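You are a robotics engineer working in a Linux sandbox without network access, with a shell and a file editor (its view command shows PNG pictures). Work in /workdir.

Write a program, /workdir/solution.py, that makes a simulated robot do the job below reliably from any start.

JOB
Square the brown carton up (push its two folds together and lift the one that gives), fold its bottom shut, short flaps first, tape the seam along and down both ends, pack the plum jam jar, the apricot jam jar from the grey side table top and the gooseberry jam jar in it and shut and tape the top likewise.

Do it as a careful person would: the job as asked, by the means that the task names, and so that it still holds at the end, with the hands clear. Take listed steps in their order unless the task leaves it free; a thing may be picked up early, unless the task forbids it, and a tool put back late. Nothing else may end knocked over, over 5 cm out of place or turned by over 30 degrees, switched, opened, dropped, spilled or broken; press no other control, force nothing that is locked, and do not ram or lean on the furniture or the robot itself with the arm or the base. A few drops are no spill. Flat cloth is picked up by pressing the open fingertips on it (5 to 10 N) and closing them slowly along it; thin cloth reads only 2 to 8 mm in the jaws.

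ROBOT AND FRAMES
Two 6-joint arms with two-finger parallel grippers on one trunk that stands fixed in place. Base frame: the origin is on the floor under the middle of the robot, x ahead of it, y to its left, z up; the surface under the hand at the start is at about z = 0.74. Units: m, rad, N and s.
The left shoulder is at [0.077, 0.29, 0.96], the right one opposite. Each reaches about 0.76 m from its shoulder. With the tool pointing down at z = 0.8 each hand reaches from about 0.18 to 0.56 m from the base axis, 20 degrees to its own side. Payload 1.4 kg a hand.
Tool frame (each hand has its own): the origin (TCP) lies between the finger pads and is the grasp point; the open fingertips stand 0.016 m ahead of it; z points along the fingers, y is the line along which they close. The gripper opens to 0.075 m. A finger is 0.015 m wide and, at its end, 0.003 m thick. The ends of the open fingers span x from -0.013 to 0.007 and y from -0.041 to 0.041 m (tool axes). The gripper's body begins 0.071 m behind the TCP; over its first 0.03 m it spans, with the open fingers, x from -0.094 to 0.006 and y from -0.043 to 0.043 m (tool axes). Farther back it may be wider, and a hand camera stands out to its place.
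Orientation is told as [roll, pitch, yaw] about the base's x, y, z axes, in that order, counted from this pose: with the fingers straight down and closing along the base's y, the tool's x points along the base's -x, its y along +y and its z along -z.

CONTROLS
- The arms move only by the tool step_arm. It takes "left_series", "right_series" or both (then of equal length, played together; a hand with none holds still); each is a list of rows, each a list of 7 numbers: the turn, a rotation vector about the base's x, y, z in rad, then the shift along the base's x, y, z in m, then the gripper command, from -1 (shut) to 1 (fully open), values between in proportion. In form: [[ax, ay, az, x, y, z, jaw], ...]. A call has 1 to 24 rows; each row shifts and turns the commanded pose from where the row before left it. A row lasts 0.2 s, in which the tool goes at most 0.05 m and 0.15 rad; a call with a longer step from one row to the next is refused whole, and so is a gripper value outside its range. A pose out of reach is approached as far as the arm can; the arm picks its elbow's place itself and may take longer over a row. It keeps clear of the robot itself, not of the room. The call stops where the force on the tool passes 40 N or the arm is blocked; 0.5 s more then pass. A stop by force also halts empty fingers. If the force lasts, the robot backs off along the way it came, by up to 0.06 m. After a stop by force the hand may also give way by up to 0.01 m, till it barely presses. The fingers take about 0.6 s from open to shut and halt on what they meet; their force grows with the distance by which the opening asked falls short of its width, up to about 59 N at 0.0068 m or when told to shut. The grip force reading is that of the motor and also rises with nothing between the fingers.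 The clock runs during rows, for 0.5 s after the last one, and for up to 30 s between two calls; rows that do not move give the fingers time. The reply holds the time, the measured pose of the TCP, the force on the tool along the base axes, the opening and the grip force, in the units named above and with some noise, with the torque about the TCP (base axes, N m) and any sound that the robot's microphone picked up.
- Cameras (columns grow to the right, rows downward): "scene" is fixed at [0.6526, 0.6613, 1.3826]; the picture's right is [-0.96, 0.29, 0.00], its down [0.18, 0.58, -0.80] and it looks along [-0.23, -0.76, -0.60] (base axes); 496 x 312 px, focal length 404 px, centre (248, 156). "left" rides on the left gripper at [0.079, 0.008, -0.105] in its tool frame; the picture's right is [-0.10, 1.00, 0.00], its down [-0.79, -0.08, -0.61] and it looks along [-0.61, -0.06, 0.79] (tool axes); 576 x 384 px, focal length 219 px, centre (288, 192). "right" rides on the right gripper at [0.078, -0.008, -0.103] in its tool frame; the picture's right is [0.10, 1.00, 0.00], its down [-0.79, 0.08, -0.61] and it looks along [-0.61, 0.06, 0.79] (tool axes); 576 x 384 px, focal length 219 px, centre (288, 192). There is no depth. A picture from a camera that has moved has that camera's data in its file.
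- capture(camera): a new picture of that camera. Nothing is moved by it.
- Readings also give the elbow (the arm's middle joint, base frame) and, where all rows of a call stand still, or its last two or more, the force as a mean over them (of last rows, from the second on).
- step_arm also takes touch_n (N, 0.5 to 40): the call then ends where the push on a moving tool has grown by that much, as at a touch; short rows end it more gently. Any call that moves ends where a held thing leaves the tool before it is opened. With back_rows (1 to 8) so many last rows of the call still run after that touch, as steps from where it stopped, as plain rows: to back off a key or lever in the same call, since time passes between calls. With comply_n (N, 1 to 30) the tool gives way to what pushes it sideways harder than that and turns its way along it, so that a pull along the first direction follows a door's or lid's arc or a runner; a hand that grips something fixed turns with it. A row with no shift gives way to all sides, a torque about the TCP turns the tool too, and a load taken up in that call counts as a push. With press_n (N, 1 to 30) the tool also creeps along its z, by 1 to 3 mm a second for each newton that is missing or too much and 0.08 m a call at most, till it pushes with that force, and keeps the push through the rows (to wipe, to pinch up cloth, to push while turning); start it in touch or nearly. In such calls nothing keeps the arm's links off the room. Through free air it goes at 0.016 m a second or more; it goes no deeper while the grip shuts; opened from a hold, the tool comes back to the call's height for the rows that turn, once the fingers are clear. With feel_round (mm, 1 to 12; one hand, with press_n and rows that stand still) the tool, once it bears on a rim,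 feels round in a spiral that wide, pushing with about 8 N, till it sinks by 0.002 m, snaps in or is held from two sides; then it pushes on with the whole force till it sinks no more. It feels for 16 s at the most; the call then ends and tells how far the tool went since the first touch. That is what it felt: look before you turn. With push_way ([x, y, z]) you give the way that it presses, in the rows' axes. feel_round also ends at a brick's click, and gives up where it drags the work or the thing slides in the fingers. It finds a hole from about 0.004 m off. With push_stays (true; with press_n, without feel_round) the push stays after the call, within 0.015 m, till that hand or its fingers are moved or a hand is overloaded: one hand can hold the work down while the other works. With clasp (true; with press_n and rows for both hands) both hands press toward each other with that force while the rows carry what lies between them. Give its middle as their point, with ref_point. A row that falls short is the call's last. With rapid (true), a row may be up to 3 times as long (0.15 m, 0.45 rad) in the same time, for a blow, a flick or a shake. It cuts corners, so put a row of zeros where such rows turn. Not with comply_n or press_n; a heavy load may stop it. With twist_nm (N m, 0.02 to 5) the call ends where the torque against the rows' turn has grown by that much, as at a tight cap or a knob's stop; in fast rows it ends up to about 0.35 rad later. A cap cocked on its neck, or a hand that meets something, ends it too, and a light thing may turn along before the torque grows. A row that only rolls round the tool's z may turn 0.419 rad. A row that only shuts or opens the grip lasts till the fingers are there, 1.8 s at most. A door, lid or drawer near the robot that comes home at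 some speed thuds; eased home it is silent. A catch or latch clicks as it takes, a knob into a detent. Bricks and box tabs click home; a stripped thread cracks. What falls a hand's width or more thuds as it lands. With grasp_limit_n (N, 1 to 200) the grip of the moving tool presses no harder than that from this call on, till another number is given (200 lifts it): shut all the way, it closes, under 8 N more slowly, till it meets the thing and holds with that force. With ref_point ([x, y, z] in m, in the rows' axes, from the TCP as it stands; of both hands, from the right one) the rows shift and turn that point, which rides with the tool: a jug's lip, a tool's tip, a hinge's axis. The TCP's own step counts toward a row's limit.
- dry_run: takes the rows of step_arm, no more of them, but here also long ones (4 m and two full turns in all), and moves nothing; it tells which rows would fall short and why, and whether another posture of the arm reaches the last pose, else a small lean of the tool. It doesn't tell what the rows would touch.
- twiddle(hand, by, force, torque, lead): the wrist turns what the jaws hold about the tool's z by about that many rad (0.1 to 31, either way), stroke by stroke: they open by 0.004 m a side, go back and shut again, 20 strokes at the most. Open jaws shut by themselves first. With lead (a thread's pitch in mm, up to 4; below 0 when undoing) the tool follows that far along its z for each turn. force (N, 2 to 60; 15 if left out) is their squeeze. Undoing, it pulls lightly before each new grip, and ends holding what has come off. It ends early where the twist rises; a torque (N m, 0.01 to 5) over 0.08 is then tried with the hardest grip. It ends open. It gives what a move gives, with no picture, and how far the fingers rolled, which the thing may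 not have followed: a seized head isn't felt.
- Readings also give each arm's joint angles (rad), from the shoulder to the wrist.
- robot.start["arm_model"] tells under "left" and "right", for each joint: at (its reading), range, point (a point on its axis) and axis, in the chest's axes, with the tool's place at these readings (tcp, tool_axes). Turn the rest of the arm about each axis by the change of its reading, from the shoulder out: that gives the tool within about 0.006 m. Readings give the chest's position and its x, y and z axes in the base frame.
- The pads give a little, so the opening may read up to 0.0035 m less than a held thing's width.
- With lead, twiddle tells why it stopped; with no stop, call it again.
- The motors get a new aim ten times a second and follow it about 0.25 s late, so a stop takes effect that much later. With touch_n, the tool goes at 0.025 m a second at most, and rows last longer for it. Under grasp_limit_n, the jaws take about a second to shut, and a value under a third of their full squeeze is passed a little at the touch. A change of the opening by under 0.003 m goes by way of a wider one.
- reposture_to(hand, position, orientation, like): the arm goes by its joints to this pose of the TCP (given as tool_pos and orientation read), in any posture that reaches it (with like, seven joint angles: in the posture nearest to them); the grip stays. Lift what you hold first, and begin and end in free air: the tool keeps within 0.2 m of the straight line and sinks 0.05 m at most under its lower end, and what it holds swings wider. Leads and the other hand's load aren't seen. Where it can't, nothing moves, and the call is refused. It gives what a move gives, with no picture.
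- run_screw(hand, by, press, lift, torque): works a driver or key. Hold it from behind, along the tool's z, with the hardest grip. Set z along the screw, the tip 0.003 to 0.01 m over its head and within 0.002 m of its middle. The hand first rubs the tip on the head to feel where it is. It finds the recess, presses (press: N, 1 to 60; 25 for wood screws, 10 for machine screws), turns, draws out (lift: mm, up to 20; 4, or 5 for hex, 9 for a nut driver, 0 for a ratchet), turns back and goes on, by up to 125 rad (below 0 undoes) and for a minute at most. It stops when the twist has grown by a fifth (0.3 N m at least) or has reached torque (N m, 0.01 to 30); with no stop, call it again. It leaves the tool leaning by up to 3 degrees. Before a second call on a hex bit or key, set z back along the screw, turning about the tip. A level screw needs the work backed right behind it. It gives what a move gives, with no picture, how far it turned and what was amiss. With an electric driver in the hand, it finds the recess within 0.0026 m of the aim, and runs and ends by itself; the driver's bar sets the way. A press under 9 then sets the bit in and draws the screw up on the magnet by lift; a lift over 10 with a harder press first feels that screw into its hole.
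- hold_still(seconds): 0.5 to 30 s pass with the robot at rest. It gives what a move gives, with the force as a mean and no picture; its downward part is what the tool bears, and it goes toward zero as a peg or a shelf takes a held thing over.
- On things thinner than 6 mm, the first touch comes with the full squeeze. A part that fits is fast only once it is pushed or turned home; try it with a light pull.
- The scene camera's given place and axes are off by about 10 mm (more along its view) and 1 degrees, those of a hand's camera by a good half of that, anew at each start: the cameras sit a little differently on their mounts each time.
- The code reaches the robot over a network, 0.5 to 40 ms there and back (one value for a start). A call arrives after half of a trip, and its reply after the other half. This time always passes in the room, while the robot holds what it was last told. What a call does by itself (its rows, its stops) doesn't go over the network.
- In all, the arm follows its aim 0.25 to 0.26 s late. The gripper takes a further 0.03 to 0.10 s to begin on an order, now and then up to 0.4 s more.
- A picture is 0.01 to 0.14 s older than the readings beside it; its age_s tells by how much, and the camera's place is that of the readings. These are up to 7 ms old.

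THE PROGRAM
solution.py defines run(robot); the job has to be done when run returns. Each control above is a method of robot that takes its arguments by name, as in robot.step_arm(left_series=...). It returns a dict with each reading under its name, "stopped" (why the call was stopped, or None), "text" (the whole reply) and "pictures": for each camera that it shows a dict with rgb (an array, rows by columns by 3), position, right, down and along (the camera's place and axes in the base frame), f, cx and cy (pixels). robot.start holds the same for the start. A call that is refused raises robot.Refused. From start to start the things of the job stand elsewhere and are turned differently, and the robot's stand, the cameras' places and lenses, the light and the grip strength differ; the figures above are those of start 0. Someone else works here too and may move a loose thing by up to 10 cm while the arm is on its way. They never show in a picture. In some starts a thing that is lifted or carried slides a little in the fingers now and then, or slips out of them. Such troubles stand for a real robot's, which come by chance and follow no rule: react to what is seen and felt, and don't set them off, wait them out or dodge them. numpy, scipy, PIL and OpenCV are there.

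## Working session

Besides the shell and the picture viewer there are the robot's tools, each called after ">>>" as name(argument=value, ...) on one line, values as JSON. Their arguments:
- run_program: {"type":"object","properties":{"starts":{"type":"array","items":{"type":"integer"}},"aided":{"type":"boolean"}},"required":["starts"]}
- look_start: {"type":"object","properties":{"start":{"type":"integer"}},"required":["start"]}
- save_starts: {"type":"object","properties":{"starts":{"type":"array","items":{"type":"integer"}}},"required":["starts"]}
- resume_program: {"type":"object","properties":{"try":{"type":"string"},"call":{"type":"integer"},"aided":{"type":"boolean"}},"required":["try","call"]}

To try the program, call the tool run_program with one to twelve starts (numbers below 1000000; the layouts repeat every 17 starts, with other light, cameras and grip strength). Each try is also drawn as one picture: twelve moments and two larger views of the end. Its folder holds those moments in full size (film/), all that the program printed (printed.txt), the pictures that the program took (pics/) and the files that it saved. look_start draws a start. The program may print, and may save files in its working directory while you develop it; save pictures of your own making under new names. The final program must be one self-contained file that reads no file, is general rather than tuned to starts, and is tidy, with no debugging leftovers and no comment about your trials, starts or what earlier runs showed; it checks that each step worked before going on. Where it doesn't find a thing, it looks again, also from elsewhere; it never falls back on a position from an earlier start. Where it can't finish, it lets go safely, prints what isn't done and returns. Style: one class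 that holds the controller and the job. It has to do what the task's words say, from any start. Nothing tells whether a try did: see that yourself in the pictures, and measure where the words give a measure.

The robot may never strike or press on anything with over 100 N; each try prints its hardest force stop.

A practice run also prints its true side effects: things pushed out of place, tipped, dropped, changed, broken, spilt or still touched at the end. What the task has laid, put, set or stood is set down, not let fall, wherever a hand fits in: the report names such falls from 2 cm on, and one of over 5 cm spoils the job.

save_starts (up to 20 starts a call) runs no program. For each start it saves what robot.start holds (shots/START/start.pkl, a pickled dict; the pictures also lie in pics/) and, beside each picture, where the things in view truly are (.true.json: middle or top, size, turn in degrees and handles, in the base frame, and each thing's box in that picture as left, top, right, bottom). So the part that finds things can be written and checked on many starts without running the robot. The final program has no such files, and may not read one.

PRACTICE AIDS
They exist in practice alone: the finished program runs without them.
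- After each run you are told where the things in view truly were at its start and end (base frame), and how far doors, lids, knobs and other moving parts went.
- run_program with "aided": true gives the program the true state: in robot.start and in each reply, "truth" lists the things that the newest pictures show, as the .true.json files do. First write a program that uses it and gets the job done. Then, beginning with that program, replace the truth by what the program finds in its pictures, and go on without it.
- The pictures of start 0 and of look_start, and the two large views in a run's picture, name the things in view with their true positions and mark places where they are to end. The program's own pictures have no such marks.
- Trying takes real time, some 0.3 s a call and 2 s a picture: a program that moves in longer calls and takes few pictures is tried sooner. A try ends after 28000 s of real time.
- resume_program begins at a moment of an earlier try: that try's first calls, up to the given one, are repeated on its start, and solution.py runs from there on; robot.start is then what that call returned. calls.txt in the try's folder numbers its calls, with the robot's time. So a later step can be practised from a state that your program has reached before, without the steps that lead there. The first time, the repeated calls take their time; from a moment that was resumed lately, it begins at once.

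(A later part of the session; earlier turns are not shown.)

```bash
cd /workdir && cat src/e_flaps.py && cat src/g_jars.py
```

```text
    # ------------------------------------------------------------ flaps

    def seam(self):
        """Middle of the upper face, and the direction along it from the right hand's end to the left hand's."""
        along = self.axes[:, 0]
        return self.middle() + (DEEP + CARD) / 2 * UP, along * np.sign(along @ (shoulder('left') - self.middle()))

    def upper_flaps(self):
        """The short flaps and the long flaps that are uppermost, each by the hand that folds it."""
        end, way = 'top' if self.axes[2, 1] > 0 else 'bottom', self.seam()[1]
        short = sorted(('left', 'right'), key=lambda wall: self.panel(wall)[1][:, 2] @ way)
        long = sorted(('front', 'back'), key=lambda wall: self.panel(wall)[1][:, 2] @ np.cross(way, UP))
        return [{hand: (wall, end) for hand, wall in zip(HANDS, walls)} for walls in (short, long)]

    def flap_axes(self, name, angle):
        return self.axes @ carton_panels(self.opening, {name: angle})[name][1]

    def plan_stroke(self, hand, name, angles, aside, leans, cost, flaps, other=None, radius=0.057, widths=PADS_APART):
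        """Poses at which the outer pad holds a flap at each angle. The candidates (rows) lean ahead and sideways."""
        along, _, inward = self.panel(name[0])[1].T
        origin, axes = carton_panels(self.opening, {name: angles})[name][:2]
        _, out, inner = np.moveaxis(self.axes @ axes, -1, 0)
        ahead, sideways, flip = (np.broadcast_to(a, (len(cost), len(angles)))[..., None] for a in leans)
        R = frame(np.tan(ahead) * inward + np.tan(sideways) * along - UP, y=flip * (inward * np.cos(ahead) + UP * np.sin(ahead)))
        lead = CARD / 2 + 0.008 * np.abs(np.sum(R[..., 0] * inner, -1)) + 0.003 * np.maximum(-np.sum(flip * R[..., 1] * inner, -1), 0)
        p = self.at(*origin) + radius * out + aside - lead[..., None] * inner - spin(R, TIP - flip * Y * np.reshape(widths, (-1, 1)) / 2)
        i = self.choose(f'the {" ".join(name)} flap', hand, p, R, cost, PADS_APART, 0.006, tips=False, other=other,
                        flaps=flaps, ignore=['arm'] if other is None else [])
        print('stroke',hand,name,f(np.r_[ahead[i,-1],sideways[i,-1],flip[i,-1]],1))
        return list(zip(p[i], R[i]))

    def straddle(self, plans):
        """Bring the fingers down wide on both sides of upright flaps, and narrow them for the stroke."""
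        for hand, ((p, R), *_) in plans.items():
            self.travel(hand, p + 0.035 * UP, R, jaw=jaw_for(0.056))
        self.confirm_carton(hand)
        self.go(**{h: plan[:1] for h, plan in plans.items()}, step=0.007)
        if max((self.pose(h)[0] - self.aimed(h)[0]) @ UP for h in plans) > 0.008:
            raise Unfinished('a finger came down on the edge of a flap')
        self.settle(*plans)
        self.stay(3, jaws={h: jaw_for(PADS_APART) for h in plans})

    def flap_pushes(self, names, angles, force):
        """The pushes that hold flaps at some angles. Those of two hands cancel, so that the carton stays put."""
        pushes = {h: force * np.interp(angles[h], np.radians([-5, 0, 6, 20]), [0, 0.2, 0.6, 1]) * self.flap_axes(names[h], angles[h])[:, 2]
                  for h in names}
        if len(names) == 2:
            h = max(names, key=angles.get)
            out, limit = self.flap_axes(names[h], angles[h])[:, 1], 0.45 * np.linalg.norm(pushes[h])
            pushes[h] = pushes[h] + out * np.clip(-sum(pushes.values())[:2] @ out[:2] / (out[:2] @ out[:2] + 0.1), -limit, limit)
            levers = {h: self.aimed(h)[0] + self.aimed(h)[1] @ TIP - self.middle() for h in names}
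            twist = sum(np.cross(levers[h], pushes[h])[2] for h in names)
            apart = sum(abs(levers[h] @ self.panel(names[h][0])[1][:, 2]) for h in names)
            for h in names:
                limit = 0.3 * np.linalg.norm(pushes[h])
                pushes[h] = pushes[h] + np.cross(UP, self.panel(names[h][0])[1][:, 2]) * np.clip(twist / apart, -limit, limit)
        return pushes

    def strokes(self, names, angles, plans, force, steps, braced=False):
        """Push flaps through planned steps. The hands wait for each other, and add to their pushes what they lag.
        Where the left hand braces the carton, it pushes back against the right one."""
        def reached(hand, k):
            return angles[hand][k] - self.lag(hand) @ self.flap_axes(names[hand], angles[hand][k])[:, 2] / 0.057

        extra, bearing_down = {h: np.zeros(3) for h in names}, self.push['left'] * UP
        for k in steps:
            planned = self.flap_pushes(names, {h: angles[h][k] for h in names}, force)
            for _ in range(6):
                poses, pushes = {h: plans[h][k:k + 1] for h in names}, {h: planned[h] + extra[h] for h in names}
                if braced:
                    poses['left'], pushes['left'] = [self.aimed('left')], bearing_down - pushes['right'] * (0.85, 0.85, 0)
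                self.go(**poses, step=0.004, pushes=pushes)
                print('   ',k,*['%s %d>%d'%(h[0],np.degrees(angles[h][k]),np.degrees(reached(h,k)))+f(self.lag(h)@self.flap_axes(names[h],angles[h][k])*1000)+f(extra[h]@self.flap_axes(names[h],angles[h][k]),1) for h in names],f(self.lag('left')@self.axes*1000) if braced else '',file=LOG); self.probe(names)
                for h in names:
                    extra[h] += 0.7 * self.missing_push(h)
                    extra[h] /= max(1, np.linalg.norm(extra[h]) / (0.9 * force + 2))
                late = any(reached(h, k) < min(angles[h][k] - 0.08, 1.36) for h in names)
                if not late and all(np.linalg.norm(self.lag(h)) < 0.008 or angles[h][k] > 1.3 for h in names):
                    break
            if late:
                self.stay(2, pushes={h: np.zeros(3) for h in HANDS})
                self.back_out(angles, {h: plans[h] for h in names}, k)
                raise Unfinished('a flap does not give')
            self.flaps.update({names[h]: SPRINGBACK * angles[h][k] for h in names})

    def back_out(self, angles, plans, k):
        """Go back from a step of the stroke as far as the flaps spring back, and lift the fingers off them."""
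        sprung = max(min(np.searchsorted(angles[h], SPRINGBACK * angles[h][k]) for h in plans) - 1, 0)
        self.go(**{h: plan[sprung:k + 1][::-1] + [(plan[sprung][0] + 0.015 * UP, plan[sprung][1])] for h, plan in plans.items()},
                step=0.008, pushes={h: np.zeros(3) for h in plans})

    def fold_short(self):
        """Fold both short flaps at once. They spring half way back."""
        names = self.upper_flaps()[0]
        angles = np.radians([-5, 0, 6, 13, 20, 28, 37, 47, 58, 70, 80, 90, 99])
        flaps, plans, other = {name: np.maximum(angles, 0) for name in names.values()}, {}, None
        for hand in ('right', 'left'):
            ahead, sideways, flip = grid(np.arange(0.2, 1.05, 0.1) if hand == 'left' else [0.0], np.arange(-0.9, 0.91, 0.1), (-1, 1))
            aside = np.clip(0.05 * (self.opening - np.pi / 2), -0.01, 0.01) * self.panel(names[hand][0])[1][:, 0]
            plans[hand] = self.plan_stroke(hand, names[hand], angles, aside, (ahead[:, None], sideways[:, None], flip[:, None]),
                                           np.abs(ahead - 0.6) + 0.5 * np.abs(sideways), flaps, other)
            other = np.array([self.posture(hand, *pose) for pose in plans[hand]])
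        self.straddle(plans)
        self.strokes(names, {h: angles for h in HANDS}, plans, 4.5, range(1, len(angles)))
        self.back_out({h: angles for h in HANDS}, plans, len(angles) - 2)

    def overfold(self, name):
        """Pinch a half folded short flap against its wall, so far that it springs back to shut."""
        along, _, inward = self.panel(name[0])[1].T
        angles = np.radians([40, 55, 70, 85, 100, 115, 130, 140, 155])
        radii = vec(0.065, 0.06, 0.06, 0.06, 0.06, 0.058, 0.055, 0.052, 0.05)
        reach, heights = radii * np.sin(angles), radii * np.cos(angles) + 0.003
        widths = np.minimum(0.075, reach + CARD + vec(1, 1, 1, 1, 1, 0.01, 0.004, 0, 0))
        sideways, flip, ease = grid(np.arange(-0.3, 0.31, 0.1), (-1, 1), np.arange(0, 0.5, 0.1))
        R = frame(np.tan(sideways)[:, None] * along - UP, y=flip[:, None] * inward)[:, None]
        tips = (self.panel(name)[0] + (reach + CARD / 2)[:, None] * inward + heights[:, None] * UP
                + 0.035 * np.sign(R[..., 0] @ along)[..., None] * along)
        outward = unit(np.cross(tips - shoulder('right'), UP)) * (ease[:, None] * np.maximum(heights, 0) / heights[0])[..., None]
        R = turn(outward) @ R
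        p = tips - spin(R, TIP + (flip[:, None] * widths / 2)[..., None] * Y)
        i = self.choose(f'the {" ".join(name)} flap', 'right', p, R, np.abs(sideways) + 0.7 * ease, 0.075, ignore=['carton'])
        path = list(zip(p[i], R[i])); print('pinch',sideways[i],flip[i],ease[i])
        self.travel('right', path[0][0] + 0.005 * UP, path[0][1], jaw=1.0)
        self.go(right=path[:1], step=0.008)
        self.settle('right')
        self.go(right=path[1:5], step=0.005, pushes={'right': -3 * UP})
        for pose, width, force in zip(path[5:], widths[5:], (3, 3, 1.5, 1.5)):
            self.go(right=[pose], step=0.005, jaws={'right': jaw_for(width)}, pushes={'right': -force * UP}, rest=1)
        self.robot.hold_still(seconds=20)
        self.go(right=path[4:5], step=0.008, jaws={'right': 1.0}, pushes={'right': np.zeros(3)})
        self.go(right=[path[2], (path[0][0] + 0.005 * UP, path[0][1])], step=0.012)
        self.flaps[name] = np.pi / 2

    def fold_long(self, short=None):
        """Fold both long flaps, the near one ahead, and keep them down under the two fingertips of the left hand.
        A short flap that would spring up is first pressed down, till the near flap covers it."""
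        names, way = self.upper_flaps()[1], self.seam()[1]
        near = np.radians([-5, 0, 6, 12, 18, 25, 33, 42, 50, 58, 66, 77, 88])
        far = np.radians([-5, 0, 6, 12, 18, 25, 33, 40, 42, 42, 43, 48, 55, 62, 69, 76, 83, 90])
        wait = len(near) if short else 0
        angles = {'right': np.r_[near, [np.pi / 2] * (wait + len(far) - len(near))], 'left': far}
        flaps, plans = {short: np.radians(106)} if short else {}, {}
        sense = np.sign(self.panel(names['left'][0])[1][:, 0] @ way)
        sideways, flip = grid(np.arange(0.4, 1.15, 0.1), (-1, 1))
        flaps.update({names['right']: np.maximum(angles['right'][wait:], 0), names['left']: np.maximum(far, 0)})
        plans['left'] = self.plan_stroke('left', names['left'], far, 0.065 * way,
                                         (0.0, -sense * sideways[:, None], flip[:, None]), np.abs(sideways - 0.9), flaps)
        other = np.array([self.aim['left']] * wait + [self.posture('left', *pose) for pose in plans['left']])
        flaps.update({names['right']: np.maximum(angles['right'], 0), names['left']: np.r_[np.zeros(wait), np.maximum(far, 0)]})
        ahead, sideways, flip = grid(np.arange(0.2, 1.05, 0.1), np.arange(-0.3, 0.71, 0.1), (-1, 1))
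        share = np.interp(angles['right'], np.radians([0, 60]), [0.3, 1])
        plans['right'] = self.plan_stroke('right', names['right'], angles['right'], (0.02 if short else 0.037) * way,
                                          (ahead[:, None] * share, -sense * sideways[:, None], flip[:, None]),
                                          np.abs(ahead - 0.5) + np.abs(sideways - (0.4 if short else 0.2)), flaps, other, 0.054,
                                          np.where(angles['right'] < np.pi / 2, PADS_APART, 0))
        if short:
            flaps.update({names['right']: np.maximum(near, 0) * (near < 0.9), names['left']: 0.0})
            pressing = self.plan_pressing(short, flaps, np.array([self.posture('right', *pose) for pose in plans['right'][:wait]]))
        across = np.cross(way, UP)
        if short:
            self.travel('left', *pressing[0], jaw=jaw_for(BRACE))
            self.confirm_carton('left')
            self.go(left=pressing[1:2], step=0.007)
            self.go(left=pressing[2:], step=0.005, pushes={'left': -5 * UP})
            self.stay(4, pushes={'left': -14 * UP - across}); self.show('left')
            self.flaps[short] = np.pi / 2
        moving = {h: names[h] for h in (('right',) if short else HANDS)}
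        self.straddle({h: plans[h] for h in moving})
        self.strokes(moving, angles, plans, 7.0, range(1, len(near)), bool(short))
        self.go(right=plans['right'][-1:], step=0.003, jaws={'right': -1.0}, pushes={'right': -9 * UP + 2 * across})
        self.flaps[names['right']] = np.pi / 2
        if short:
            self.stay(2, pushes={'left': np.zeros(3)})
            self.go(left=pressing[1::-1], step=0.008)
            self.straddle({'left': plans['left']})
            self.stay(3, pushes={'right': -17 * UP + 3.5 * across})
        self.strokes({'left': names['left']}, angles, plans, 7.0, range(len(near) - wait + bool(short), len(far) - 1))
        self.go(left=plans['left'][-1:], step=0.003, pushes={'left': -13 * UP}, rest=1); self.show(*HANDS); self.spy('left')
        self.flaps[names['left']] = np.pi / 2
        p, R = plans['right'][-1]
        self.go(right=[(p - 0.06 * R[:, 2], R)], step=0.01, pushes={'right': np.zeros(3)})
        p, R = plans['left'][-1]
        turns = turn(np.arange(0, 0.6, 0.05)[:, None] * unit(np.cross(R[:, 2], -UP))) @ R
        places = p + R @ TIP - turns @ TIP
        i = self.choose('the seam', 'left', places[:, None], turns[:, None], 3 * np.abs(turns[:, 2, 2] + 0.89), PADS_APART, ignore=['carton', 'arm']); print('steep',np.arccos(-turns[i,2,2]))
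        self.go(left=[(places[i], turns[i])], swing=0.05); self.show('left')

    def plan_pressing(self, name, flaps, other):
        """Poses at which the left fingers, astride the far flap, take a half folded short flap down onto the jars,
        and then brace the carton: the inner finger on that flap, the outer one on the far wall."""
        way, angles = self.seam()[1], np.radians([25, 25, 50, 70, 90, 106])
        across = np.cross(way, UP)
        off = SHORT / 2 + CARD - BRACE / 2 + vec(1, 1, 1, 0.7, 0.3, 0) * (BRACE - CARD) / 2
        tips = self.panel(name)[0] + 0.05 * self.flap_axes(name, angles)[..., 1] + off[:, None] * across + 0.005 * UP
        tips[0] += 0.035 * UP
        tilt, flip = grid(np.arange(0.1, 0.9, 0.1), (-1, 1))
        R = frame(-np.tan(tilt)[:, None] * way - UP, y=flip[:, None] * across)[:, None]
        p = tips[np.minimum(np.arange(len(other)), len(tips) - 1)] - R @ TIP
        i = self.choose(f'the {" ".join(name)} flap', 'left', p, R, 2 * np.abs(tilt - 0.35), BRACE, 0.012, tips=False, other=other, flaps=flaps)
        print('press',tilt[i],flip[i])
        return [(tip - R[i, 0] @ TIP, R[i, 0]) for tip in tips]

    # ------------------------------------------------------------ the jars

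    def note_jar(self, name, foot):
        self.jars[name] = foot
        self.obstacles[name] = lambda P: post_distance(P, foot, JAR_RADIUS, foot[2] + JAR_HEIGHT)

    def note_packed(self, name, foot):
        self.jars[name] = foot
        self.packed.add(name)
        del self.obstacles[name]

    def jar_grips(self, hand, feet, hold):
        """Poses over and round jars at some feet, with level jaws: the number of the foot, places, axes and cost."""
        tilt, height, short = hold
        k, askew = grid(np.arange(len(feet)), np.arange(-0.9, 0.91, 0.3) * (1 if tilt else 2))
        R = leaning(bearing(feet[k] - shoulder(hand)) + askew, tilt, 0)
        p = feet[k] - short * np.cross(R[:, :, 1], UP)
        return k, p[:, None] + (height + vec(0.055, 0))[:, None] * UP, R[:, None], 0.2 * np.abs(askew)

    def plan_take(self, hand, name, hold):
        _, p, R, cost = self.jar_grips(hand, self.jars[name][None], hold)
        score, i = self.best(hand, p, R, cost, 0.075, 0.012, ignore=[name, 'arm'])
        return score, None if i is None else (p[i], R[i, 0])

    def take_jar(self, hand, name, hold):
        """Go for a jar, make sure from above that it still stands there, and lift it."""
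        for _ in range(3):
            take = self.plan_take(hand, name, hold)[1]
            if take is None:
                break
            self.travel(hand, take[0][0], take[1], jaw=1.0)
            if self.refind_jar(name, hand) < 0.012:
                break
        take = self.plan_take(hand, name, hold)[1]
        if take is None:
            raise Slipped(f'the {name} jar has been moved')
        (above, around), R = take
        self.travel(hand, above, R)
        self.go(**{hand: [(around, R)]}, step=0.012)
        self.settle(hand, within=0.002)
        self.stay(5, jaws={hand: -1.0}); self.show(hand)
        if abs(self.width(hand) - 0.05) > 0.005:
            raise Slipped(f'the fingers missed the {name} jar')
        foot = (self.jars[name] - around) @ R
        middle = foot + JAR_HEIGHT / 2 * R[2]
        self.take_up(hand, name, 1.0, middle, foot, (*middle, 0.036))
        self.go(**{hand: [(above, R)]}, step=0.012); self.show(hand)

    def plan_move(self, name, spots, costs):
        """The best way to stand a jar on one of some spots, or None."""
        plans = []
        for hand, hold in product(HANDS, HOLDS):
            score, take = self.plan_take(hand, name, hold)
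            if take and len(spots):
                k, p, R, cost = self.jar_grips(hand, spots, hold)
                more, i = self.best(hand, p, R, cost + costs[k], 0.075, ignore=[name, 'arm'])
                if i is not None:
                    plans.append((score + more - 0.3 * hold[0] - 60 * hold[2], (name, hand, hold, spots[k[i]], p[i], R[i, 0])))
        return max(plans, key=lambda plan: plan[0], default=(0, None))[1]

    def move_jar(self, name, hand, hold, spot, places, R):
        above, around = places; print('move',name,hand,hold,f(self.jars[name],3),f(spot,3),'L',f((spot-self.leaflet[0])@self.leaflet[1],2))
        self.park(OTHER[hand])
        self.take_jar(hand, name, hold)
        self.travel(hand, above, R)
        self.go(**{hand: [(around, R)]}, step=0.008)
        self.release(hand, 0.075)
        self.note_jar(name, spot)
        self.go(**{hand: [(above, R)]})
        self.refind_jar(name, hand)

    def free_spots(self, name):
        """Places on the table where a jar has room."""
        origin, axes, low, high = self.strip
        spots = origin + np.transpose(grid(*(np.arange(a + 0.04, b - 0.03, 0.025) for a, b in zip(low, high)), [0.0])) @ axes.T
        middles = spots + 0.03 * UP
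        room = [distance(middles) for other, distance in self.obstacles.items() if other != name] + [self.carton_distance(middles)]
        return spots[np.min(room, 0) > 0.055]

    def plan_packing(self, slot):
        """How high to hold a jar, and poses that take it over the flaps and down into its slot."""
        (top, way), (along, aside, facing) = self.seam(), slot
        across = np.cross(way, UP)
        foot = vec(*top[:2], TABLE + 2 * CARD) + along * way + aside * across
        inside = foot + 0.3 * (vec(*top[:2], foot[2]) + 0.02 * way - foot)
        height, ease, askew = grid((0.056, 0.061, 0.066), (0.1, 0.2, 0.3), (-0.1, 0, 0.1))
        feet = np.array([inside + 0.177 * UP, inside + 0.13 * UP, inside + 0.09 * UP, foot + 0.045 * UP, foot])
        R = frame(-UP, x=turn((facing + askew)[:, None] * UP) @ way)[:, None]
        R = eased('right', feet, R, (ease[:, None] * vec(1, 0.4, 0, 0, 0))[..., None])
        p = feet + height[:, None, None] * R[..., 2] * -1
        i = self.choose('the inside of the carton', 'right', p, R, 30 * height + ease + np.abs(askew), 0.06, 0.008,
                        ignore=['arm'], flaps={(wall, 'top'): -0.03 for wall in WALLS})
        return height[i], list(zip(p[i], R[i])), foot

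    def in_reach(self, name):
        return any(self.plan_take(hand, name, hold)[1] for hand, hold in product(HANDS, HOLDS))

    def fetch_jar(self, name):
        """Stand a jar where the right hand can take it from straight above; first those that bar the way to it."""
        for other in sorted(set(JARS) & set(self.obstacles), key=lambda other: np.linalg.norm(self.jars[other] - self.jars[name])):
            if other != name and not self.in_reach(name) and self.in_reach(other):
                self.fetch_jar(other)
        spots = self.free_spots(name)
        reach = np.linalg.norm((spots - shoulder('right'))[:, :2], axis=1)
        spots = spots[(reach > 0.28) & (reach < 0.47)]
        tight = np.min([distance(spots + 0.03 * UP) for distance in (*self.obstacles.values(), self.carton_distance)], 0)
        plan = self.plan_move(name, spots, np.linalg.norm(spots - self.jars[name], axis=1) - 12 * np.minimum(tight, 0.1))
        if plan is None:
            raise Unfinished(f'the {name} jar is out of reach')
        self.move_jar(*plan)

    def pack_jar(self, name):
        if name in self.packed:
            return
        height, path, foot = self.plan_packing(SLOTS[len(self.packed)]); print('pack',name,height)
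        if np.linalg.norm((self.jars[name] - foot)[:2]) < 0.015:
            self.note_packed(name, foot)
            return
        if self.plan_take('right', name, (0.0, height, 0))[1] is None:
            self.fetch_jar(name)
        self.park('left')
        self.take_jar('right', name, (0.0, height, 0))
        self.travel('right', *path[0])
        self.settle('right', within=0.002)
        self.go(right=path[1:-1], step=0.01)
        self.settle('right', within=0.0015); self.show('right')
        self.go(right=path[-1:], step=0.007)
        if abs(self.width('right') - 0.05) > 0.005:
            raise Slipped(f'the {self.let_go("right")} slipped out of the fingers')
        self.release('right', 0.06)
        self.note_packed(name, foot)
        self.go(right=path[-2:0:-1], step=0.015)
```

```bash
cd /workdir && python t39.py 081 2>&1 | cut -c1-260 | head -70; cat t39.py
```

```text
21: -123/-52 -113/-49 [rr]-114/-1 [r]-100/16 -97/17 -94/13 [rr]-33/13 [rrrrrrr]75/15 [r]87/15 81/18 116/11 117/-14 [r]96/-13 [r]95/-56 [S]101/-50 112/-57 145/-31 CK laid call 396 t 748 cpu 60
21: -122/-55 [r]-110/-47 [rr]-109/2 -90/16 -89/16 -88/10 [rrr]-32/10 [rrrr]77/12 [r]94/12 90/15 120/8 119/-14 [r]104/-12 [rSr]104/-58 [S]109/-52 118/-56 146/-33 CK laid call 750 t 1353 cpu 89
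22: -119/-49 -111/-47 [rr]-109/-3 [r]-89/16 -87/19 -89/12 [rr]-33/12 [rS]82/12 92/12 91/13 122/10 121/-13 [r]107/-10 [r]107/-55 [S]112/-51 119/-56 150/-31 Trying again: the tape was cut on the wa
22: -120/-49 -112/-51 [rr]-107/-4 [r]-92/17 -86/18 -87/15 [rr]-34/15 [rSrr]82/15 [r]95/15 98/15 122/15 122/-13 [r]109/-10 [r]101/-55 [S]105/-52 117/-58 150/-31 Trying again: the tape was cut on the wa
22: -120/-50 [r]-112/-47 [r]-104/-2 [r]-86/15 -83/18 [r]-82/9 [rr]-31/9 [rrrrrrr]83/9 92/9 93/10 122/8 120/-12 [r]101/-10 [r]101/-54 [S]106/-56 116/-56 150/-30 CK laid call 659 t 1168 cpu 73
22: -118/-53 -109/-48 -110/-1 -140/-5 Trying again: the tape did not catch on
22: -118/-52 [r]-111/-49 [r]-110/0 [r]-91/16 -90/17 -91/10 [rrr]-35/10 [rrrrrrr]79/10 94/10 92/10 119/6 120/-16 [r]107/-12 [rSr]107/-56 [S]112/-55 119/-57 149/-32 CK laid call 1101 t 1918 cpu 109
23: -119/-52 -111/-48 [r]-105/-4 [r]-103/17 -89/17 [r]-90/15 [rr]-35/15 [rrrrrr]79/15 [r]92/14 89/15 119/12 119/-13 [r]109/-14 [r]109/-55 [S]112/-51 118/-54 149/-32 CK laid call 479 t 890 cpu 65
23: -122/-49 [r]-114/-49 [rr]-108/4 -88/15 -86/17 -87/8 [rr]-31/8 [rrrrrr]81/9 [r]92/9 90/10 119/6 120/-11 [r]110/-12 [rS]111/-33 114/-30 119/-31 145/-29 CK laid call 844 t 1532 cpu 96
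24: -120/-52 [r]-110/-48 [r]-109/-3 -92/16 -91/17 [r]-90/11 [rr]-31/11 [rrrrrrr]81/11 [r]93/11 92/12 121/8 121/-13 [r]102/-12 [rS]103/-30 [rS]103/-26 115/-36 150/-31 CK laid call 401 t 756 cpu 60
24: -120/-50 [r]-114/-47 [r]-112/-1 [r]-94/15 -94/17 -93/9 [rr]-31/9 [rrrrrrr]79/9 92/9 90/10 119/7 117/-14 [r]108/-13 [rSr]108/-55 [S]113/-54 118/-56 149/-32 CK laid call 752 t 1370 cpu 92
25: -120/-51 [r]-109/-48 [r]-108/-3 [r]-87/16 -90/18 -87/10 [rr]-31/10 [rrrrrrr]77/10 [r]93/10 88/13 122/10 121/-13 [r]101/-15 [r]101/-58 [S]106/-53 119/-56 153/-31 CK laid call 392 t 730 cpu 57
25: -118/-52 [r]-110/-48 [rr]-100/8 -78/16 -80/17 -77/7 [rr]-31/7 [rrrrrr]77/7 [r]94/7 89/11 120/3 120/-14 [r]104/-14 [rSr]104/-58 [S]109/-55 119/-58 148/-32 CK laid call 735 t 1319 cpu 85
26: -118/-50 -111/-49 [rr]-110/-3 [r]-89/17 -90/18 -89/12 [rr]-31/11 [rrrrrrr]81/10 92/10 89/13 120/8 121/-12 [r]103/-12! [r]102/-58! [S]107/-52 116/-53 150/-32 CK laid call 364 t 682 cpu 52
26: -120/-52 [r]-111/-50 [Srr]-111/-2 -94/16 -93/17 [r]-93/12 [rr]-33/12 [rrrrrrr]80/11 [r]92/11 89/14 119/9 118/-15 [r]107/-11 [rSr]108/-57 [S]113/-51 120/-53 149/-31 CK laid call 749 t 1329 cpu 86
27: -120/-53 -107/-49 [rr]-107/-5 -87/16 -87/18 [r]-89/13 [rr]-37/14 [rrrrrrr]80/14 [r]91/15 88/16 120/12 121/-13 [r]108/-13 [r]109/-56 [S]113/-47 120/-50 150/-31 CK laid call 386 t 709 cpu 53
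27: -119/-48 [r]-112/-49 [Srr]-107/5 [r]-82/16 -85/20 [r]-85/11 [rr]-31/12 [rrrrrrr]82/12 [r]92/12 90/13 122/12 122/-9 [r]108/-14 [rSr]108/-56 [S]113/-51 120/-53 149/-30 CK laid call 767 t 1348 cpu 84
28: -120/-52 -106/-50 [rr]-106/-2 [r]-87/17 -87/18 -86/14 [rr]-29/14 [rrrrrr]78/13 [r]93/13 89/16 122/10 123/-15 [r]109/-13 [rS]106/-56 111/-50 121/-55 152/-31 CK laid call 415 t 770 cpu 64
28: -118/-52 [r]-109/-48 [Srr]-109/1 -91/19 -90/19 [r]-88/15 [rr]-30/15 [rrrrrrr]80/14 [r]91/14 88/17 121/13 120/-14 [r]110/-12 [rS]111/-27 115/-23 119/-22 150/-30 CK laid call 777 t 1390 cpu 91
30: -119/-53 -109/-48 [rr]-105/-4 [r]-85/16 -83/17 [r]-81/10 [rr]-29/10 [rrrrrrr]81/11 92/11 90/14 121/6 120/-15 [r]105/-10 [r]105/-56 [S]109/-51 118/-56 150/-33 CK laid call 368 t 702 cpu 54
30: -120/-53 [r]-112/-49 [rr]-108/2 -89/16 -88/17 -86/8 [rr]-30/9 [rrrrrrr]79/9 [r]92/9 91/12 120/4 120/-15 [r]106/-13 [rSr]107/-57 [S]112/-54 118/-57 148/-31 CK laid call 775 t 1379 cpu 86
32: -119/-52 -110/-49 [rr]-109/-2 -104/17 -94/19 [r]-96/17 [r]-37/17 [Sr]79/17 [r]91/17 86/18 118/13 119/-17 [r]111/-11 [rSrS]104/-57 109/-49 119/-56 149/-32 Trying again: the tape was cut on the wa
32: -121/-53 -110/-48 [rr]-110/-3 -90/16 -89/17 [r]-90/13 [rr]-35/13 [rS]77/13 94/14 89/15 118/10 119/-15 104/-12 104/-58 109/-51 118/-56 147/-32 Trying again: the tape was cut on the wa
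32: -120/-53 -109/-47 [rr]-108/-3 -88/17 -87/17 [r]-88/13 [rr]-35/13 [rrrrrrr]78/12 [r]94/12 92/14 120/8 120/-15 [r]107/-10 [r]107/-56 [S]112/-50 119/-53 151/-32 CK laid call 641 t 1180 cpu 78
32: -119/-50 [r]-110/-47 [Srr]-109/0 [r]-89/17 -90/20 [r]-88/12 [rrr]-31/12 [rrrrrrr]81/12 92/13 91/14 120/11 120/-13 [r]108/-14 [rSr]108/-56 [S]113/-52 119/-54 149/-30 CK laid call 1004 t 1805 cpu 110
34: -122/-51 -110/-49 [rr]-110/-3 -97/16 -94/17 [r]-93/12 [rr]-35/13 [rrrrrrr]78/13 [r]92/13 89/15 118/9 120/-15 [r]105/-11 [r]105/-56 [S]109/-51 117/-54 150/-30 CK laid call 377 t 690 cpu 54
34: -117/-52 -70/-53 -69/-54 -68/-54 -67/-54 -64/-5 -90/-5 Trying again: the tape did not catch on
34: -118/-51 -55/-50 -43/-54 -34/-55 -30/-56 -30/-3 -55/-3 Trying again: the tape did not catch on
35: -122/-52 -108/-48 [rr]-108/-2 -92/18 -92/19 [r]-90/15 [rr]-36/16 [rrrrrrr]78/16 [r]92/16 88/19 118/14 119/-14 [r]107/-14 [r]107/-58 [S]111/-47 120/-53 148/-32 CK laid call 412 t 760 cpu 59
35: -124/-50 [r]-112/-48 [rr]-107/4 -89/18 -90/19 [r]-86/10 [rr]-32/10 [rrrrrr]77/11 [r]93/12 90/14 120/11 119/-11 [r]105/-14 [rSr]105/-55 [S]110/-51 116/-52 148/-29 CK laid call 767 t 1355 cpu 86
import re,glob,sys
for r in sorted(glob.glob('/workdir/runs/%s*'%sys.argv[1])):
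    o=None;pend=''
    for l in open(r+'/log.txt'):
        if l.startswith('steady'):
            if o: print(o)
            o=r.split('_')[-1][5:]+': '; pend=''
        if o is None: continue
        if 'heard' in l: pend+=''.join(w[0].upper() if w[0]!='r' else 'r' for w in re.findall(r'\w+',l.split('heard:')[1]))
        m=re.match(r'\[(\d+)\] (\S+) (\S+) roller \((\S+),(\S+),(\S+)\) a (\d+) F \((\S+),(\S+),(\S+)\) left \S+ \(([^,]+),',l)
        if m:
            o+='%s%d/%d%s '%(pend and '['+pend+']',float(m[4]),float(m[6]),'!' if abs(float(m[11]))>4.5 else ''); pend=''
        if l.startswith(('CK laid','Trying')): print(o+l[:40].strip()); o=None
```

```bash
cd /workdir && cat src/c_motion.py | sed -n 1,260p
```

```text
class Unfinished(Exception):
    """A step of the job could not be done."""


class Slipped(Unfinished):
    """A thing is not where the hand had it or went for it."""


class CartonPacker:
    """Squares, tapes, packs and shuts the carton with two soft arms, their cameras and a tape gun."""

    def __init__(self, robot):
        self.robot = robot
        self.reply = robot.start
        self.random = np.random.default_rng(0)
        self.errors = {h: ERROR_MEAN.copy() for h in HANDS}
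        self.sent = {h: self.read_pose(h) for h in HANDS}
        self.aim = {h: self.joints(h) for h in HANDS}
        self.jaw = {h: 1.0 for h in HANDS}
        self.slack = {h: np.zeros(6) for h in HANDS}
        self.trim = {h: np.zeros(6) for h in HANDS}
        self.push = {h: np.zeros(3) for h in HANDS}
        self.held = {h: None for h in HANDS}
        self.mount, self.lens, self.heard, self.idle = {}, {}, set(), set()
        for h in HANDS:
            (p, R), view = self.read_pose(h), self.raw_view(robot.start, h)
            self.mount[h] = R.T @ (view['place'] - p), R.T @ view['axes']
            self.lens[h] = {key: view[key] for key in ('name', 'f', 'centre')}
        self.obstacles, self.jars, self.packed = {}, {}, set()
        self.gun = self.leaflet = self.edge = self.strip = self.station = None
        self.origin, self.axes, self.opening, self.flaps, self.square = None, None, FLAT, {}, False

    # ------------------------------------------------------------ readings

    def read_pose(self, hand):
        R = Rotation.from_euler('xyz', self.reply[hand + '_orientation']).as_matrix() @ np.diag([-1.0, 1, -1])
        return np.array(self.reply[hand + '_tool_pos'], float), R

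    def joints(self, hand):
        return solve_arm(hand, *self.read_pose(hand))

    def pose(self, hand):
        return true_pose(hand, self.joints(hand), self.errors[hand])

    def aimed(self, hand):
        return true_pose(hand, self.aim[hand], self.errors[hand])

    def posture(self, hand, p, R):
        return readings_for(hand, p, R, self.errors[hand])

    def width(self, hand):
        return self.reply[hand + '_width']

    def working_point(self, hand):
        return (self.held[hand] or {}).get('point', TIP)

    def load_torque(self, hand, q):
        held = self.held[hand]
        return joint_torque(hand, q, held['weight'] * UP, held['middle']) if held else np.zeros(6)

    def lag(self, hand, point=None):
        """How far a point of the hand is from its aim."""
        (p, R), (goal, G), point = self.pose(hand), self.aimed(hand), self.working_point(hand) if point is None else point
        return goal + G @ point - p - R @ point

    def missing_push(self, hand):
        """The force with which the soft joints would make up for the fingertips' lag."""
        levers = np.array([joint_torque(hand, self.aim[hand], axis, TIP) for axis in np.eye(3)])
        return np.linalg.solve(levers / STIFFNESS @ levers.T + 0.001 * np.eye(3), self.lag(hand))

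    def exerted(self, hand, point=None):
        """The force that the hand exerts at a point, from how far its joints give."""
        q, point = self.joints(hand), self.working_point(hand) if point is None else point
        give = solve_arm(hand, *self.sent[hand]) - q - self.slack[hand] * FRICTION - self.load_torque(hand, q) / STIFFNESS
        levers = np.array([joint_torque(hand, q, axis, point) for axis in np.eye(3)]).T
        noise = STIFFNESS * FRICTION
        return np.linalg.lstsq(levers / noise[:, None], give * STIFFNESS / noise, rcond=None)[0]

    # ------------------------------------------------------------ moving

    def command(self, hand, q, push):
        """The pose to ask for so that the soft joints come to q, given friction, load and push."""
        torque = joint_torque(hand, q, push, self.working_point(hand)) + self.load_torque(hand, q)
        give = torque / STIFFNESS + self.slack[hand] * FRICTION + self.trim[hand]
        p, R = chain(hand, np.array([q, q + give]))[:2]
        q = q + give / max(1, np.linalg.norm(p[1] - p[0]) / 0.095, np.linalg.norm(rotvec(R[1] @ R[0].T)) / 0.31, *np.abs(give) / 0.18)
        return chain(hand, np.clip(q, LIMITS[:, 0] + 0.002, LIMITS[:, 1] - 0.002))[:2]

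    def play(self, tracks, jaws=None, pushes=None):
        """Take the hands through postures, one a row, while their pushes change evenly to the given ones."""
        start, goals, count = dict(self.push), {h: [] for h in HANDS}, max(map(len, tracks.values()))
        self.jaw.update(jaws or {})
        self.push.update(pushes or {})
        for h in HANDS:
            for i, q in enumerate(tracks.get(h, [self.aim[h]] * count)):
                step, self.aim[h] = q - self.aim[h], q
                self.slack[h] = np.clip(self.slack[h] + step / 0.002, -1, 1)
                self.trim[h] = self.trim[h] * np.exp(-np.abs(step) / 0.15)
                goals[h].append(self.command(h, q, start[h] + (self.push[h] - start[h]) * (i + 1) / count))
        try:
            self.send(goals)
        except Unfinished:
            for h in tracks:
                self.aim[h], self.slack[h], self.trim[h], self.push[h] = self.joints(h), np.zeros(6), np.zeros(6), np.zeros(3)
            raise

    def send(self, goals):
        """Ask for the poses in turn. The move goes on if a flap slips from between the fingers, or, more gently, if a press was too hard."""
        while goals['left']:
            rows, steps = {h: [] for h in HANDS}, 0
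            while len(rows['left']) < 24 and steps < len(goals['left']):
                legs = {h: (rotvec(goals[h][steps][1] @ self.sent[h][1].T), goals[h][steps][0] - self.sent[h][0]) for h in HANDS}
                parts = int(max(max(np.linalg.norm(a) / 0.148, np.linalg.norm(d) / 0.049) for a, d in legs.values())) + 1
                for h, (a, d) in legs.items():
                    rows[h].append([float(x) for x in (*a / parts, *d / parts, self.jaw[h])])
                    self.sent[h] = self.sent[h][0] + d / parts, turn(a / parts) @ self.sent[h][1]
                steps += parts == 1
            self.reply = self.robot.step_arm(left_series=rows['left'], right_series=rows['right'])
            self.heard.update(re.findall(r'\w+', ' '.join(re.findall(r'heard: (.*)', self.reply['text']))))
            why = self.reply['stopped'] or ('out of reach' if 'out of reach' in self.reply['text'] else None)
            if why:
                self.sent = {h: self.read_pose(h) for h in HANDS}
                if not self.reply['stopped'] and max(np.linalg.norm(goals[h][-1][0] - self.sent[h][0]) for h in HANDS) < 0.012:
                    return
                stop = re.search(r'row (\d+) \((\w+) hand\): the (held thing left|arm was blocked)', why)
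                if not stop or ('blocked' in why and (np.linalg.norm(self.push[stop[2]]) < 8 or self.held[stop[2]])):
                    raise Unfinished(f'a move was cut short: {why}')
                hand, steps = stop[2], min(steps, int(stop[1])) - 1
                if self.held[hand]:
                    raise Slipped(f'the {self.let_go(hand)} slipped out of the fingers')
                if 'blocked' in why:
                    here, facing = self.sent[hand]
                    self.push[hand] = 0.75 * self.push[hand]
                    goals[hand] = [(p + 0.2 * (here - p), turn(0.2 * rotvec(facing @ R.T)) @ R) for p, R in goals[hand]]
            goals = {h: poses[max(steps, 0):] for h, poses in goals.items()}

    def go(self, step=0.02, swing=0.1, jaws=None, pushes=None, rest=0, **paths):
        """Move one hand or both along straight pieces through their lists of poses (p, R)."""
        tracks = {h: [] for h in paths}
        now = {h: self.aimed(h) for h in paths}
        for poses in zip(*paths.values()):
            legs = {h: (p - now[h][0], rotvec(R @ now[h][1].T)) for h, (p, R) in zip(paths, poses)}
            count = int(max(max(np.linalg.norm(d) / step, np.linalg.norm(a) / swing) for d, a in legs.values())) + 1
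            share = np.arange(1, count + 1)[:, None] / count
            for (h, (d, a)), pose in zip(legs.items(), poses):
                tracks[h] += list(self.posture(h, now[h][0] + share * d, turn(share * a) @ now[h][1]))
                now[h] = pose
        for h, track in tracks.items():
            if joint_margin(np.array(track)).min() < -0.05:
                raise Unfinished(f'the {h} arm does not reach that far')
            track += track[-1:] * rest
        self.play(tracks, jaws, pushes)

    def shift(self, hand, by, **options):
        p, R = self.aimed(hand)
        self.go(**{hand: [(p + by, R)]}, **options)

    def stay(self, rows=1, jaws=None, pushes=None):
        hands = list({**(jaws or {}), **(pushes or {})}) or HANDS
        self.play({h: [self.aim[h]] * rows for h in hands}, jaws, pushes)

    def settle(self, *hands, within=0.001, tries=4):
        """Work off what the joints' friction leaves of the way."""
        for _ in range(tries):
            late = [h for h in hands if np.linalg.norm(self.pose(h)[0] - self.aimed(h)[0]) > within]
            if not late:
                return
            for h in late:
                miss = self.aim[h] - self.joints(h)
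                way = np.where(np.abs(miss) > 0.001, np.sign(miss), 0)
                onward = way * self.slack[h] > 0.9
                self.trim[h] = np.clip(self.trim[h] + np.where(onward, miss, 0.3 * miss), -0.05, 0.05)
                self.slack[h] = np.where(way == 0, self.slack[h], way)
            self.play({h: [self.aim[h]] for h in late})

    def take_up(self, hand, name, weight, middle, point, balls):
        """Count a gripped thing as part of the hand; its middle, working point and balls are given in tool axes."""
        self.held[hand] = {'name': name, 'weight': weight, 'middle': middle, 'point': point, 'balls': np.reshape(balls, (-1, 4)),
                           'rest': self.aimed(hand), 'obstacle': self.obstacles.pop(name, None)}

    def let_go(self, hand):
        """Count a held thing as back where it was taken. Returns its name."""
        held, self.held[hand] = self.held[hand], None
        if held['obstacle']:
            self.obstacles[held['name']] = held['obstacle']
        return held['name']

    def release(self, hand, width):
        self.let_go(hand)
        self.stay(2, jaws={hand: -1.0})
        self.stay(4, jaws={hand: jaw_for(width)})

    def put_back(self, hand):
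        p, R = self.held[hand]['rest']
        self.travel(hand, p + 0.05 * UP, R)
        self.go(**{hand: [(p + 0.001 * UP, R)]}, step=0.006)
        self.release(hand, min(self.width(hand) + 0.032, 0.075))
        self.shift(hand, 0.06 * UP)

    def withdraw(self, hand):
        """Let go of what is pinched and draw the hand out of the thick of things."""
        if not self.held[hand] and 0.001 < self.width(hand) < 0.056:
            self.stay(4, jaws={hand: jaw_for(min(self.width(hand) + 0.03, 0.075))})
        p, R = self.aimed(hand)
        ways = np.array([back * -R[:, 2] + up * UP for back, up in product((0, 0.02, 0.04), (0.005, 0.025, 0.045))])
        q = self.posture(hand, p + ways[:, None] * vec(0.5, 1)[:, None], np.broadcast_to(R, (len(ways), 2, 3, 3)))
        score = np.minimum(self.room(hand, q), 0.03).sum(1) + 0.1 * np.linalg.norm(ways, axis=1) - (joint_margin(q).min(1) < 0)
        if score.max() > -0.5:
            self.shift(hand, ways[score.argmax()], step=0.008)

    # ------------------------------------------------------------ keeping clear

    def balls(self, hand, q, width=None):
        """Centres and radii of balls round the forearm, the hand and what it holds."""
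        width = self.width(hand) if width is None else width
        p, R = true_pose(hand, q, self.errors[hand])
        points = chain(hand, q + self.errors[hand][:6])[2]
        shape = hand_balls(hand, width)
        shape = np.vstack([[(-0.003, s * (width / 2 + 0.002), 0.007, 0.009) for s in (-1, 1)], shape])
        if self.held[hand]:
            shape = np.vstack([shape, self.held[hand]['balls']])
        elbow, knuckle, wrist = (points[..., i, None, :] for i in (2, 3, 4))
        arm = [elbow + np.linspace(0, 1, 6)[:, None] * (knuckle - elbow), (knuckle + wrist) / 2]
        centres = np.concatenate([p[..., None, :] + shape[:, :3] @ np.swapaxes(R, -1, -2)] + arm, -2)
        return centres, np.r_[shape[:, 3], [0.04] * 6, 0.045]

    def carton_distance(self, P, flaps=None):
        Q, panels = (P - self.origin) @ self.axes, carton_panels(self.opening, {**self.flaps, **(flaps or {})})
        return np.minimum.reduce([box_distance((Q - origin) @ axes, low, high) for origin, axes, low, high in panels.values()])

    def robot_distance(self, P, hand):
        """Distance from the trunk and from one arm."""
        centres, sizes = self.balls(hand, self.aim[hand])
        square = np.sum(P * P, -1)[..., None] - 2 * P @ centres.T + np.sum(centres ** 2, -1)
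        return np.minimum(trunk_distance(P) + 0.01, (np.sqrt(np.maximum(square, 0)) - sizes).min(-1) - 0.01)

    def gaps(self, hand, q, width=None, ignore=(), other=None, tips=True, flaps=None):
        """The free room round the arm at each posture, by obstacle. The other arm and the flaps may be given as they will be."""
        P, radii = self.balls(hand, q, width)
        if not tips:
            P, radii = P[..., 2:, :], radii[2:]
        room = {'table': P[..., 2] - TABLE, 'trunk': trunk_distance(P)}
        room.update({name: distance(P) for name, distance in self.obstacles.items() if name not in ignore})
        if self.origin is not None and 'carton' not in ignore:
            room['carton'] = self.carton_distance(P, flaps)
        if 'arm' not in ignore:
            centres, sizes = self.balls(OTHER[hand], self.aim[OTHER[hand]] if other is None else other)
            square = np.sum(P * P, -1)[..., None] - 2 * P @ np.swapaxes(centres, -1, -2) + np.sum(centres ** 2, -1)[..., None, :]
            sizes = sizes + 0.025 * (sizes > 0.039)
            room['arm'] = (np.sqrt(np.maximum(square, 0)) - sizes).min(-1) - 0.008 - 0.025 * (radii > 0.039)
        return {name: (distance - radii).min(-1) for name, distance in room.items()}

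    def room(self, hand, q, **options):
        return np.minimum.reduce(list(self.gaps(hand, q, **options).values()))

    def route(self, hand, goal, width, ignore=()):
        """Postures that lead to the goal through free air, or None. Two trees of ways grow till they meet."""
        start = self.aim[hand]
```

```bash
cd /workdir && awk '/^steady/{n++} n>=1 && n<=3' runs/081_start22/log.txt | grep -n -E "steady|heard|roller|Trying|CK" | cut -c1-200 | sed -n 1,75p
```

```text
1:steady (0.600,1.000,-1.571,0.040,0.081)
2:[410] -122 -50 roller (-119.3,-0.7,-49.7) a 97 F (-0.3,0.3,0.2) left (63,-3,-2) (0.6,0.4,-11.5)
3:[414] -116 -50 roller (-111.3,0.8,-47.9) a 98 F (5.4,-0.6,-0.9) left (64,-3,-3) (-1.8,0.4,-17.6)
4:   [415] heard: rip, rip
5:[415] -116 -3 roller (-109.3,1.3,-3.8) a 98 F (5.2,0.9,2.1) left (66,-3,-3) (-2.0,0.4,-17.8)
6:   [416] heard: rip
7:[416] -107 20 roller (-89.2,2.3,16.1) a 100 F (-0.9,2.0,1.1) left (63,-3,-3) (-1.5,0.4,-17.3)
8:[417] -95 20 roller (-87.6,0.4,19.2) a 98 F (-0.7,0.9,0.2) left (62,-3,-1) (0.4,0.4,-11.0)
9:[418] -93 12 roller (-89.7,-1.1,12.2) a 97 F (-0.3,1.4,-5.5) left (62,-3,-2) (0.4,0.3,-10.8)
10:   [419] heard: rip, rip
11:[419] -30 12 roller (-33.2,-1.5,12.3) a 89 F (0.6,1.4,-4.5) left (62,-3,-2) (0.4,0.3,-10.8)
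12:CK half call 419 t 745 cpu 57
13:   [424] heard: rip
14:   [425] heard: snap
15:[425] 82 12 roller (82.3,-1.1,12.4) a 53 F (0.6,0.4,-5.6) left (54,-68,-42) (1.4,-0.6,-9.6)
16:[426] 93 12 roller (92.7,-0.8,12.5) a 49 F (0.5,0.0,-6.2) left (54,-68,-42) (1.4,-0.6,-9.6)
17:CK edge call 426 t 765 cpu 57
18:[427] 92 12 roller (91.8,-1.5,13.2) a 49 F (0.5,0.5,-0.3) left (54,-68,-42) (1.4,-0.6,-9.6)
19:[428] 120 12 roller (122.1,0.6,10.3) a 48 F (-0.5,-0.9,-0.2) left (54,-68,-42) (1.4,-0.6,-9.6)
20:[429] 120 -12 roller (121.1,0.3,-13.2) a 46 F (0.0,-0.2,0.4) left (54,-68,-42) (1.4,-0.6,-9.6)
21:   [431] heard: rip
22:[431] 113 -14 roller (107.0,-0.2,-10.4) a 45 F (-4.9,0.7,-0.4) left (55,-68,-42) (3.7,-0.4,-10.1)
23:   [432] heard: rip
24:[432] 113 -53 roller (107.4,4.9,-55.1) a 46 F (-6.0,-1.2,-1.3) left (55,-68,-42) (3.9,-0.5,-10.1)
25:CK down call 432 t 777 cpu 57
26:   [433] heard: snap
27:[433] 113 -55 roller (112.0,-0.7,-51.2) a 58 F (-5.4,-2.3,-3.5) left (55,-68,-42) (3.9,-0.5,-10.1)
28:[434] 115 -55 roller (119.6,-1.3,-56.6) a 59 F (-0.7,-0.8,-0.7) left (54,-67,-42) (0.9,-0.6,-9.7)
29:[435] 148 -30 roller (150.9,0.9,-31.0) a 59 F (-1.0,-2.0,-1.5) left (54,-67,-42) (0.9,-0.6,-9.8)
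30:Trying again: the tape was cut on the way.
37:CK overfolded call 458 t 830 cpu 61
73:CK long call 503 t 883 cpu 63
77:steady (0.600,0.600,-1.571,0.075,0.100)
78:[516] -122 -50 roller (-120.5,-1.6,-49.0) a 97 F (-0.2,1.2,0.8) left (67,-10,-2) (0.7,0.6,-10.9)
79:[520] -116 -50 roller (-112.1,2.3,-51.4) a 97 F (5.7,0.0,-0.1) left (69,-10,-3) (-1.9,0.6,-17.5)
80:   [521] heard: rip, rip
81:[521] -116 -3 roller (-107.2,2.3,-4.6) a 98 F (5.1,1.2,2.6) left (74,-10,-3) (-2.7,0.6,-18.5)
82:   [522] heard: rip
83:[522] -105 20 roller (-92.9,3.1,17.3) a 99 F (0.0,0.7,1.6) left (68,-10,-3) (-1.8,0.6,-17.4)
84:[523] -93 20 roller (-86.7,0.5,18.9) a 98 F (-0.4,0.7,0.7) left (68,-10,-2) (-0.4,0.7,-11.5)
85:[524] -91 12 roller (-87.8,-2.9,15.5) a 97 F (-0.3,1.4,-5.6) left (67,-10,-1) (-0.2,0.7,-11.3)
86:   [525] heard: rip, rip
87:[525] -30 12 roller (-34.0,-3.1,15.5) a 89 F (0.6,1.8,-4.5) left (67,-10,-1) (-0.2,0.7,-11.3)
88:CK half call 525 t 923 cpu 64
89:   [530] heard: rip
90:   [531] heard: snap, rip, rip
91:[531] 82 15 roller (82.6,-1.1,15.2) a 53 F (-0.3,-1.5,-7.6) left (96,-79,-30) (0.0,-0.1,-9.3)
92:   [532] heard: rip
93:[532] 93 15 roller (95.7,0.6,15.0) a 49 F (-0.9,-2.2,-7.7) left (96,-79,-30) (0.0,-0.1,-9.3)
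94:CK edge call 532 t 943 cpu 64
95:[533] 95 15 roller (98.4,-0.4,15.9) a 49 F (-1.6,-3.0,-3.0) left (96,-79,-30) (0.1,-0.2,-9.2)
96:[534] 120 15 roller (122.2,0.2,15.5) a 48 F (-0.8,-1.6,-1.2) left (96,-79,-30) (0.1,-0.2,-9.2)
97:[535] 120 -12 roller (122.9,-0.3,-13.2) a 46 F (-0.6,-1.1,-0.3) left (96,-79,-30) (0.1,-0.2,-9.2)
98:   [537] heard: rip
99:[537] 113 -14 roller (109.8,-1.9,-10.3) a 45 F (-5.2,0.8,-0.6) left (98,-77,-30) (3.4,-0.5,-9.8)
100:   [538] heard: rip
101:[538] 113 -53 roller (101.1,8.5,-55.9) a 44 F (-4.5,-0.1,-0.2) left (97,-78,-30) (3.6,-0.5,-9.8)
102:CK down call 538 t 955 cpu 64
103:   [539] heard: snap
104:[539] 113 -55 roller (105.5,0.5,-52.5) a 57 F (-3.5,0.6,-0.8) left (96,-78,-30) (3.7,-0.5,-9.8)
105:[540] 115 -55 roller (117.9,0.5,-58.3) a 59 F (-0.5,-1.0,-1.0) left (94,-78,-30) (1.2,-0.7,-8.8)
106:[541] 148 -30 roller (150.2,-1.2,-31.0) a 59 F (-0.3,-0.4,-0.7) left (94,-78,-30) (1.1,-0.7,-8.9)
107:Trying again: the tape was cut on the way.
114:CK overfolded call 564 t 1006 cpu 68
151:CK long call 613 t 1061 cpu 70
155:steady (0.600,0.600,-1.571,0.075,0.100)
156:[626] -122 -50 roller (-120.2,-2.4,-50.2) a 97 F (-0.2,1.1,0.4) left (68,-7,-2) (0.2,0.6,-11.8)
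157:   [628] heard: rip
158:[628] -116 -50 roller (-112.4,-0.4,-47.5) a 97 F (5.6,0.4,-0.1) left (69,-8,-3) (-1.7,0.5,-17.2)
159:   [629] heard: rip
160:[629] -116 -3 roller (-104.9,0.1,-2.0) a 99 F (5.0,1.4,1.3) left (77,-8,-2) (-2.8,0.5,-18.3)
161:   [630] heard: rip
162:[630] -102 20 roller (-86.8,0.7,15.0) a 100 F (-0.4,2.1,2.2) left (68,-8,-3) (-1.3,0.4,-16.7)
163:[631] -90 20 roller (-83.2,-0.6,18.8) a 98 F (-0.5,0.9,0.5) left (67,-7,-1) (0.6,0.5,-10.3)
164:   [632] heard: rip
```

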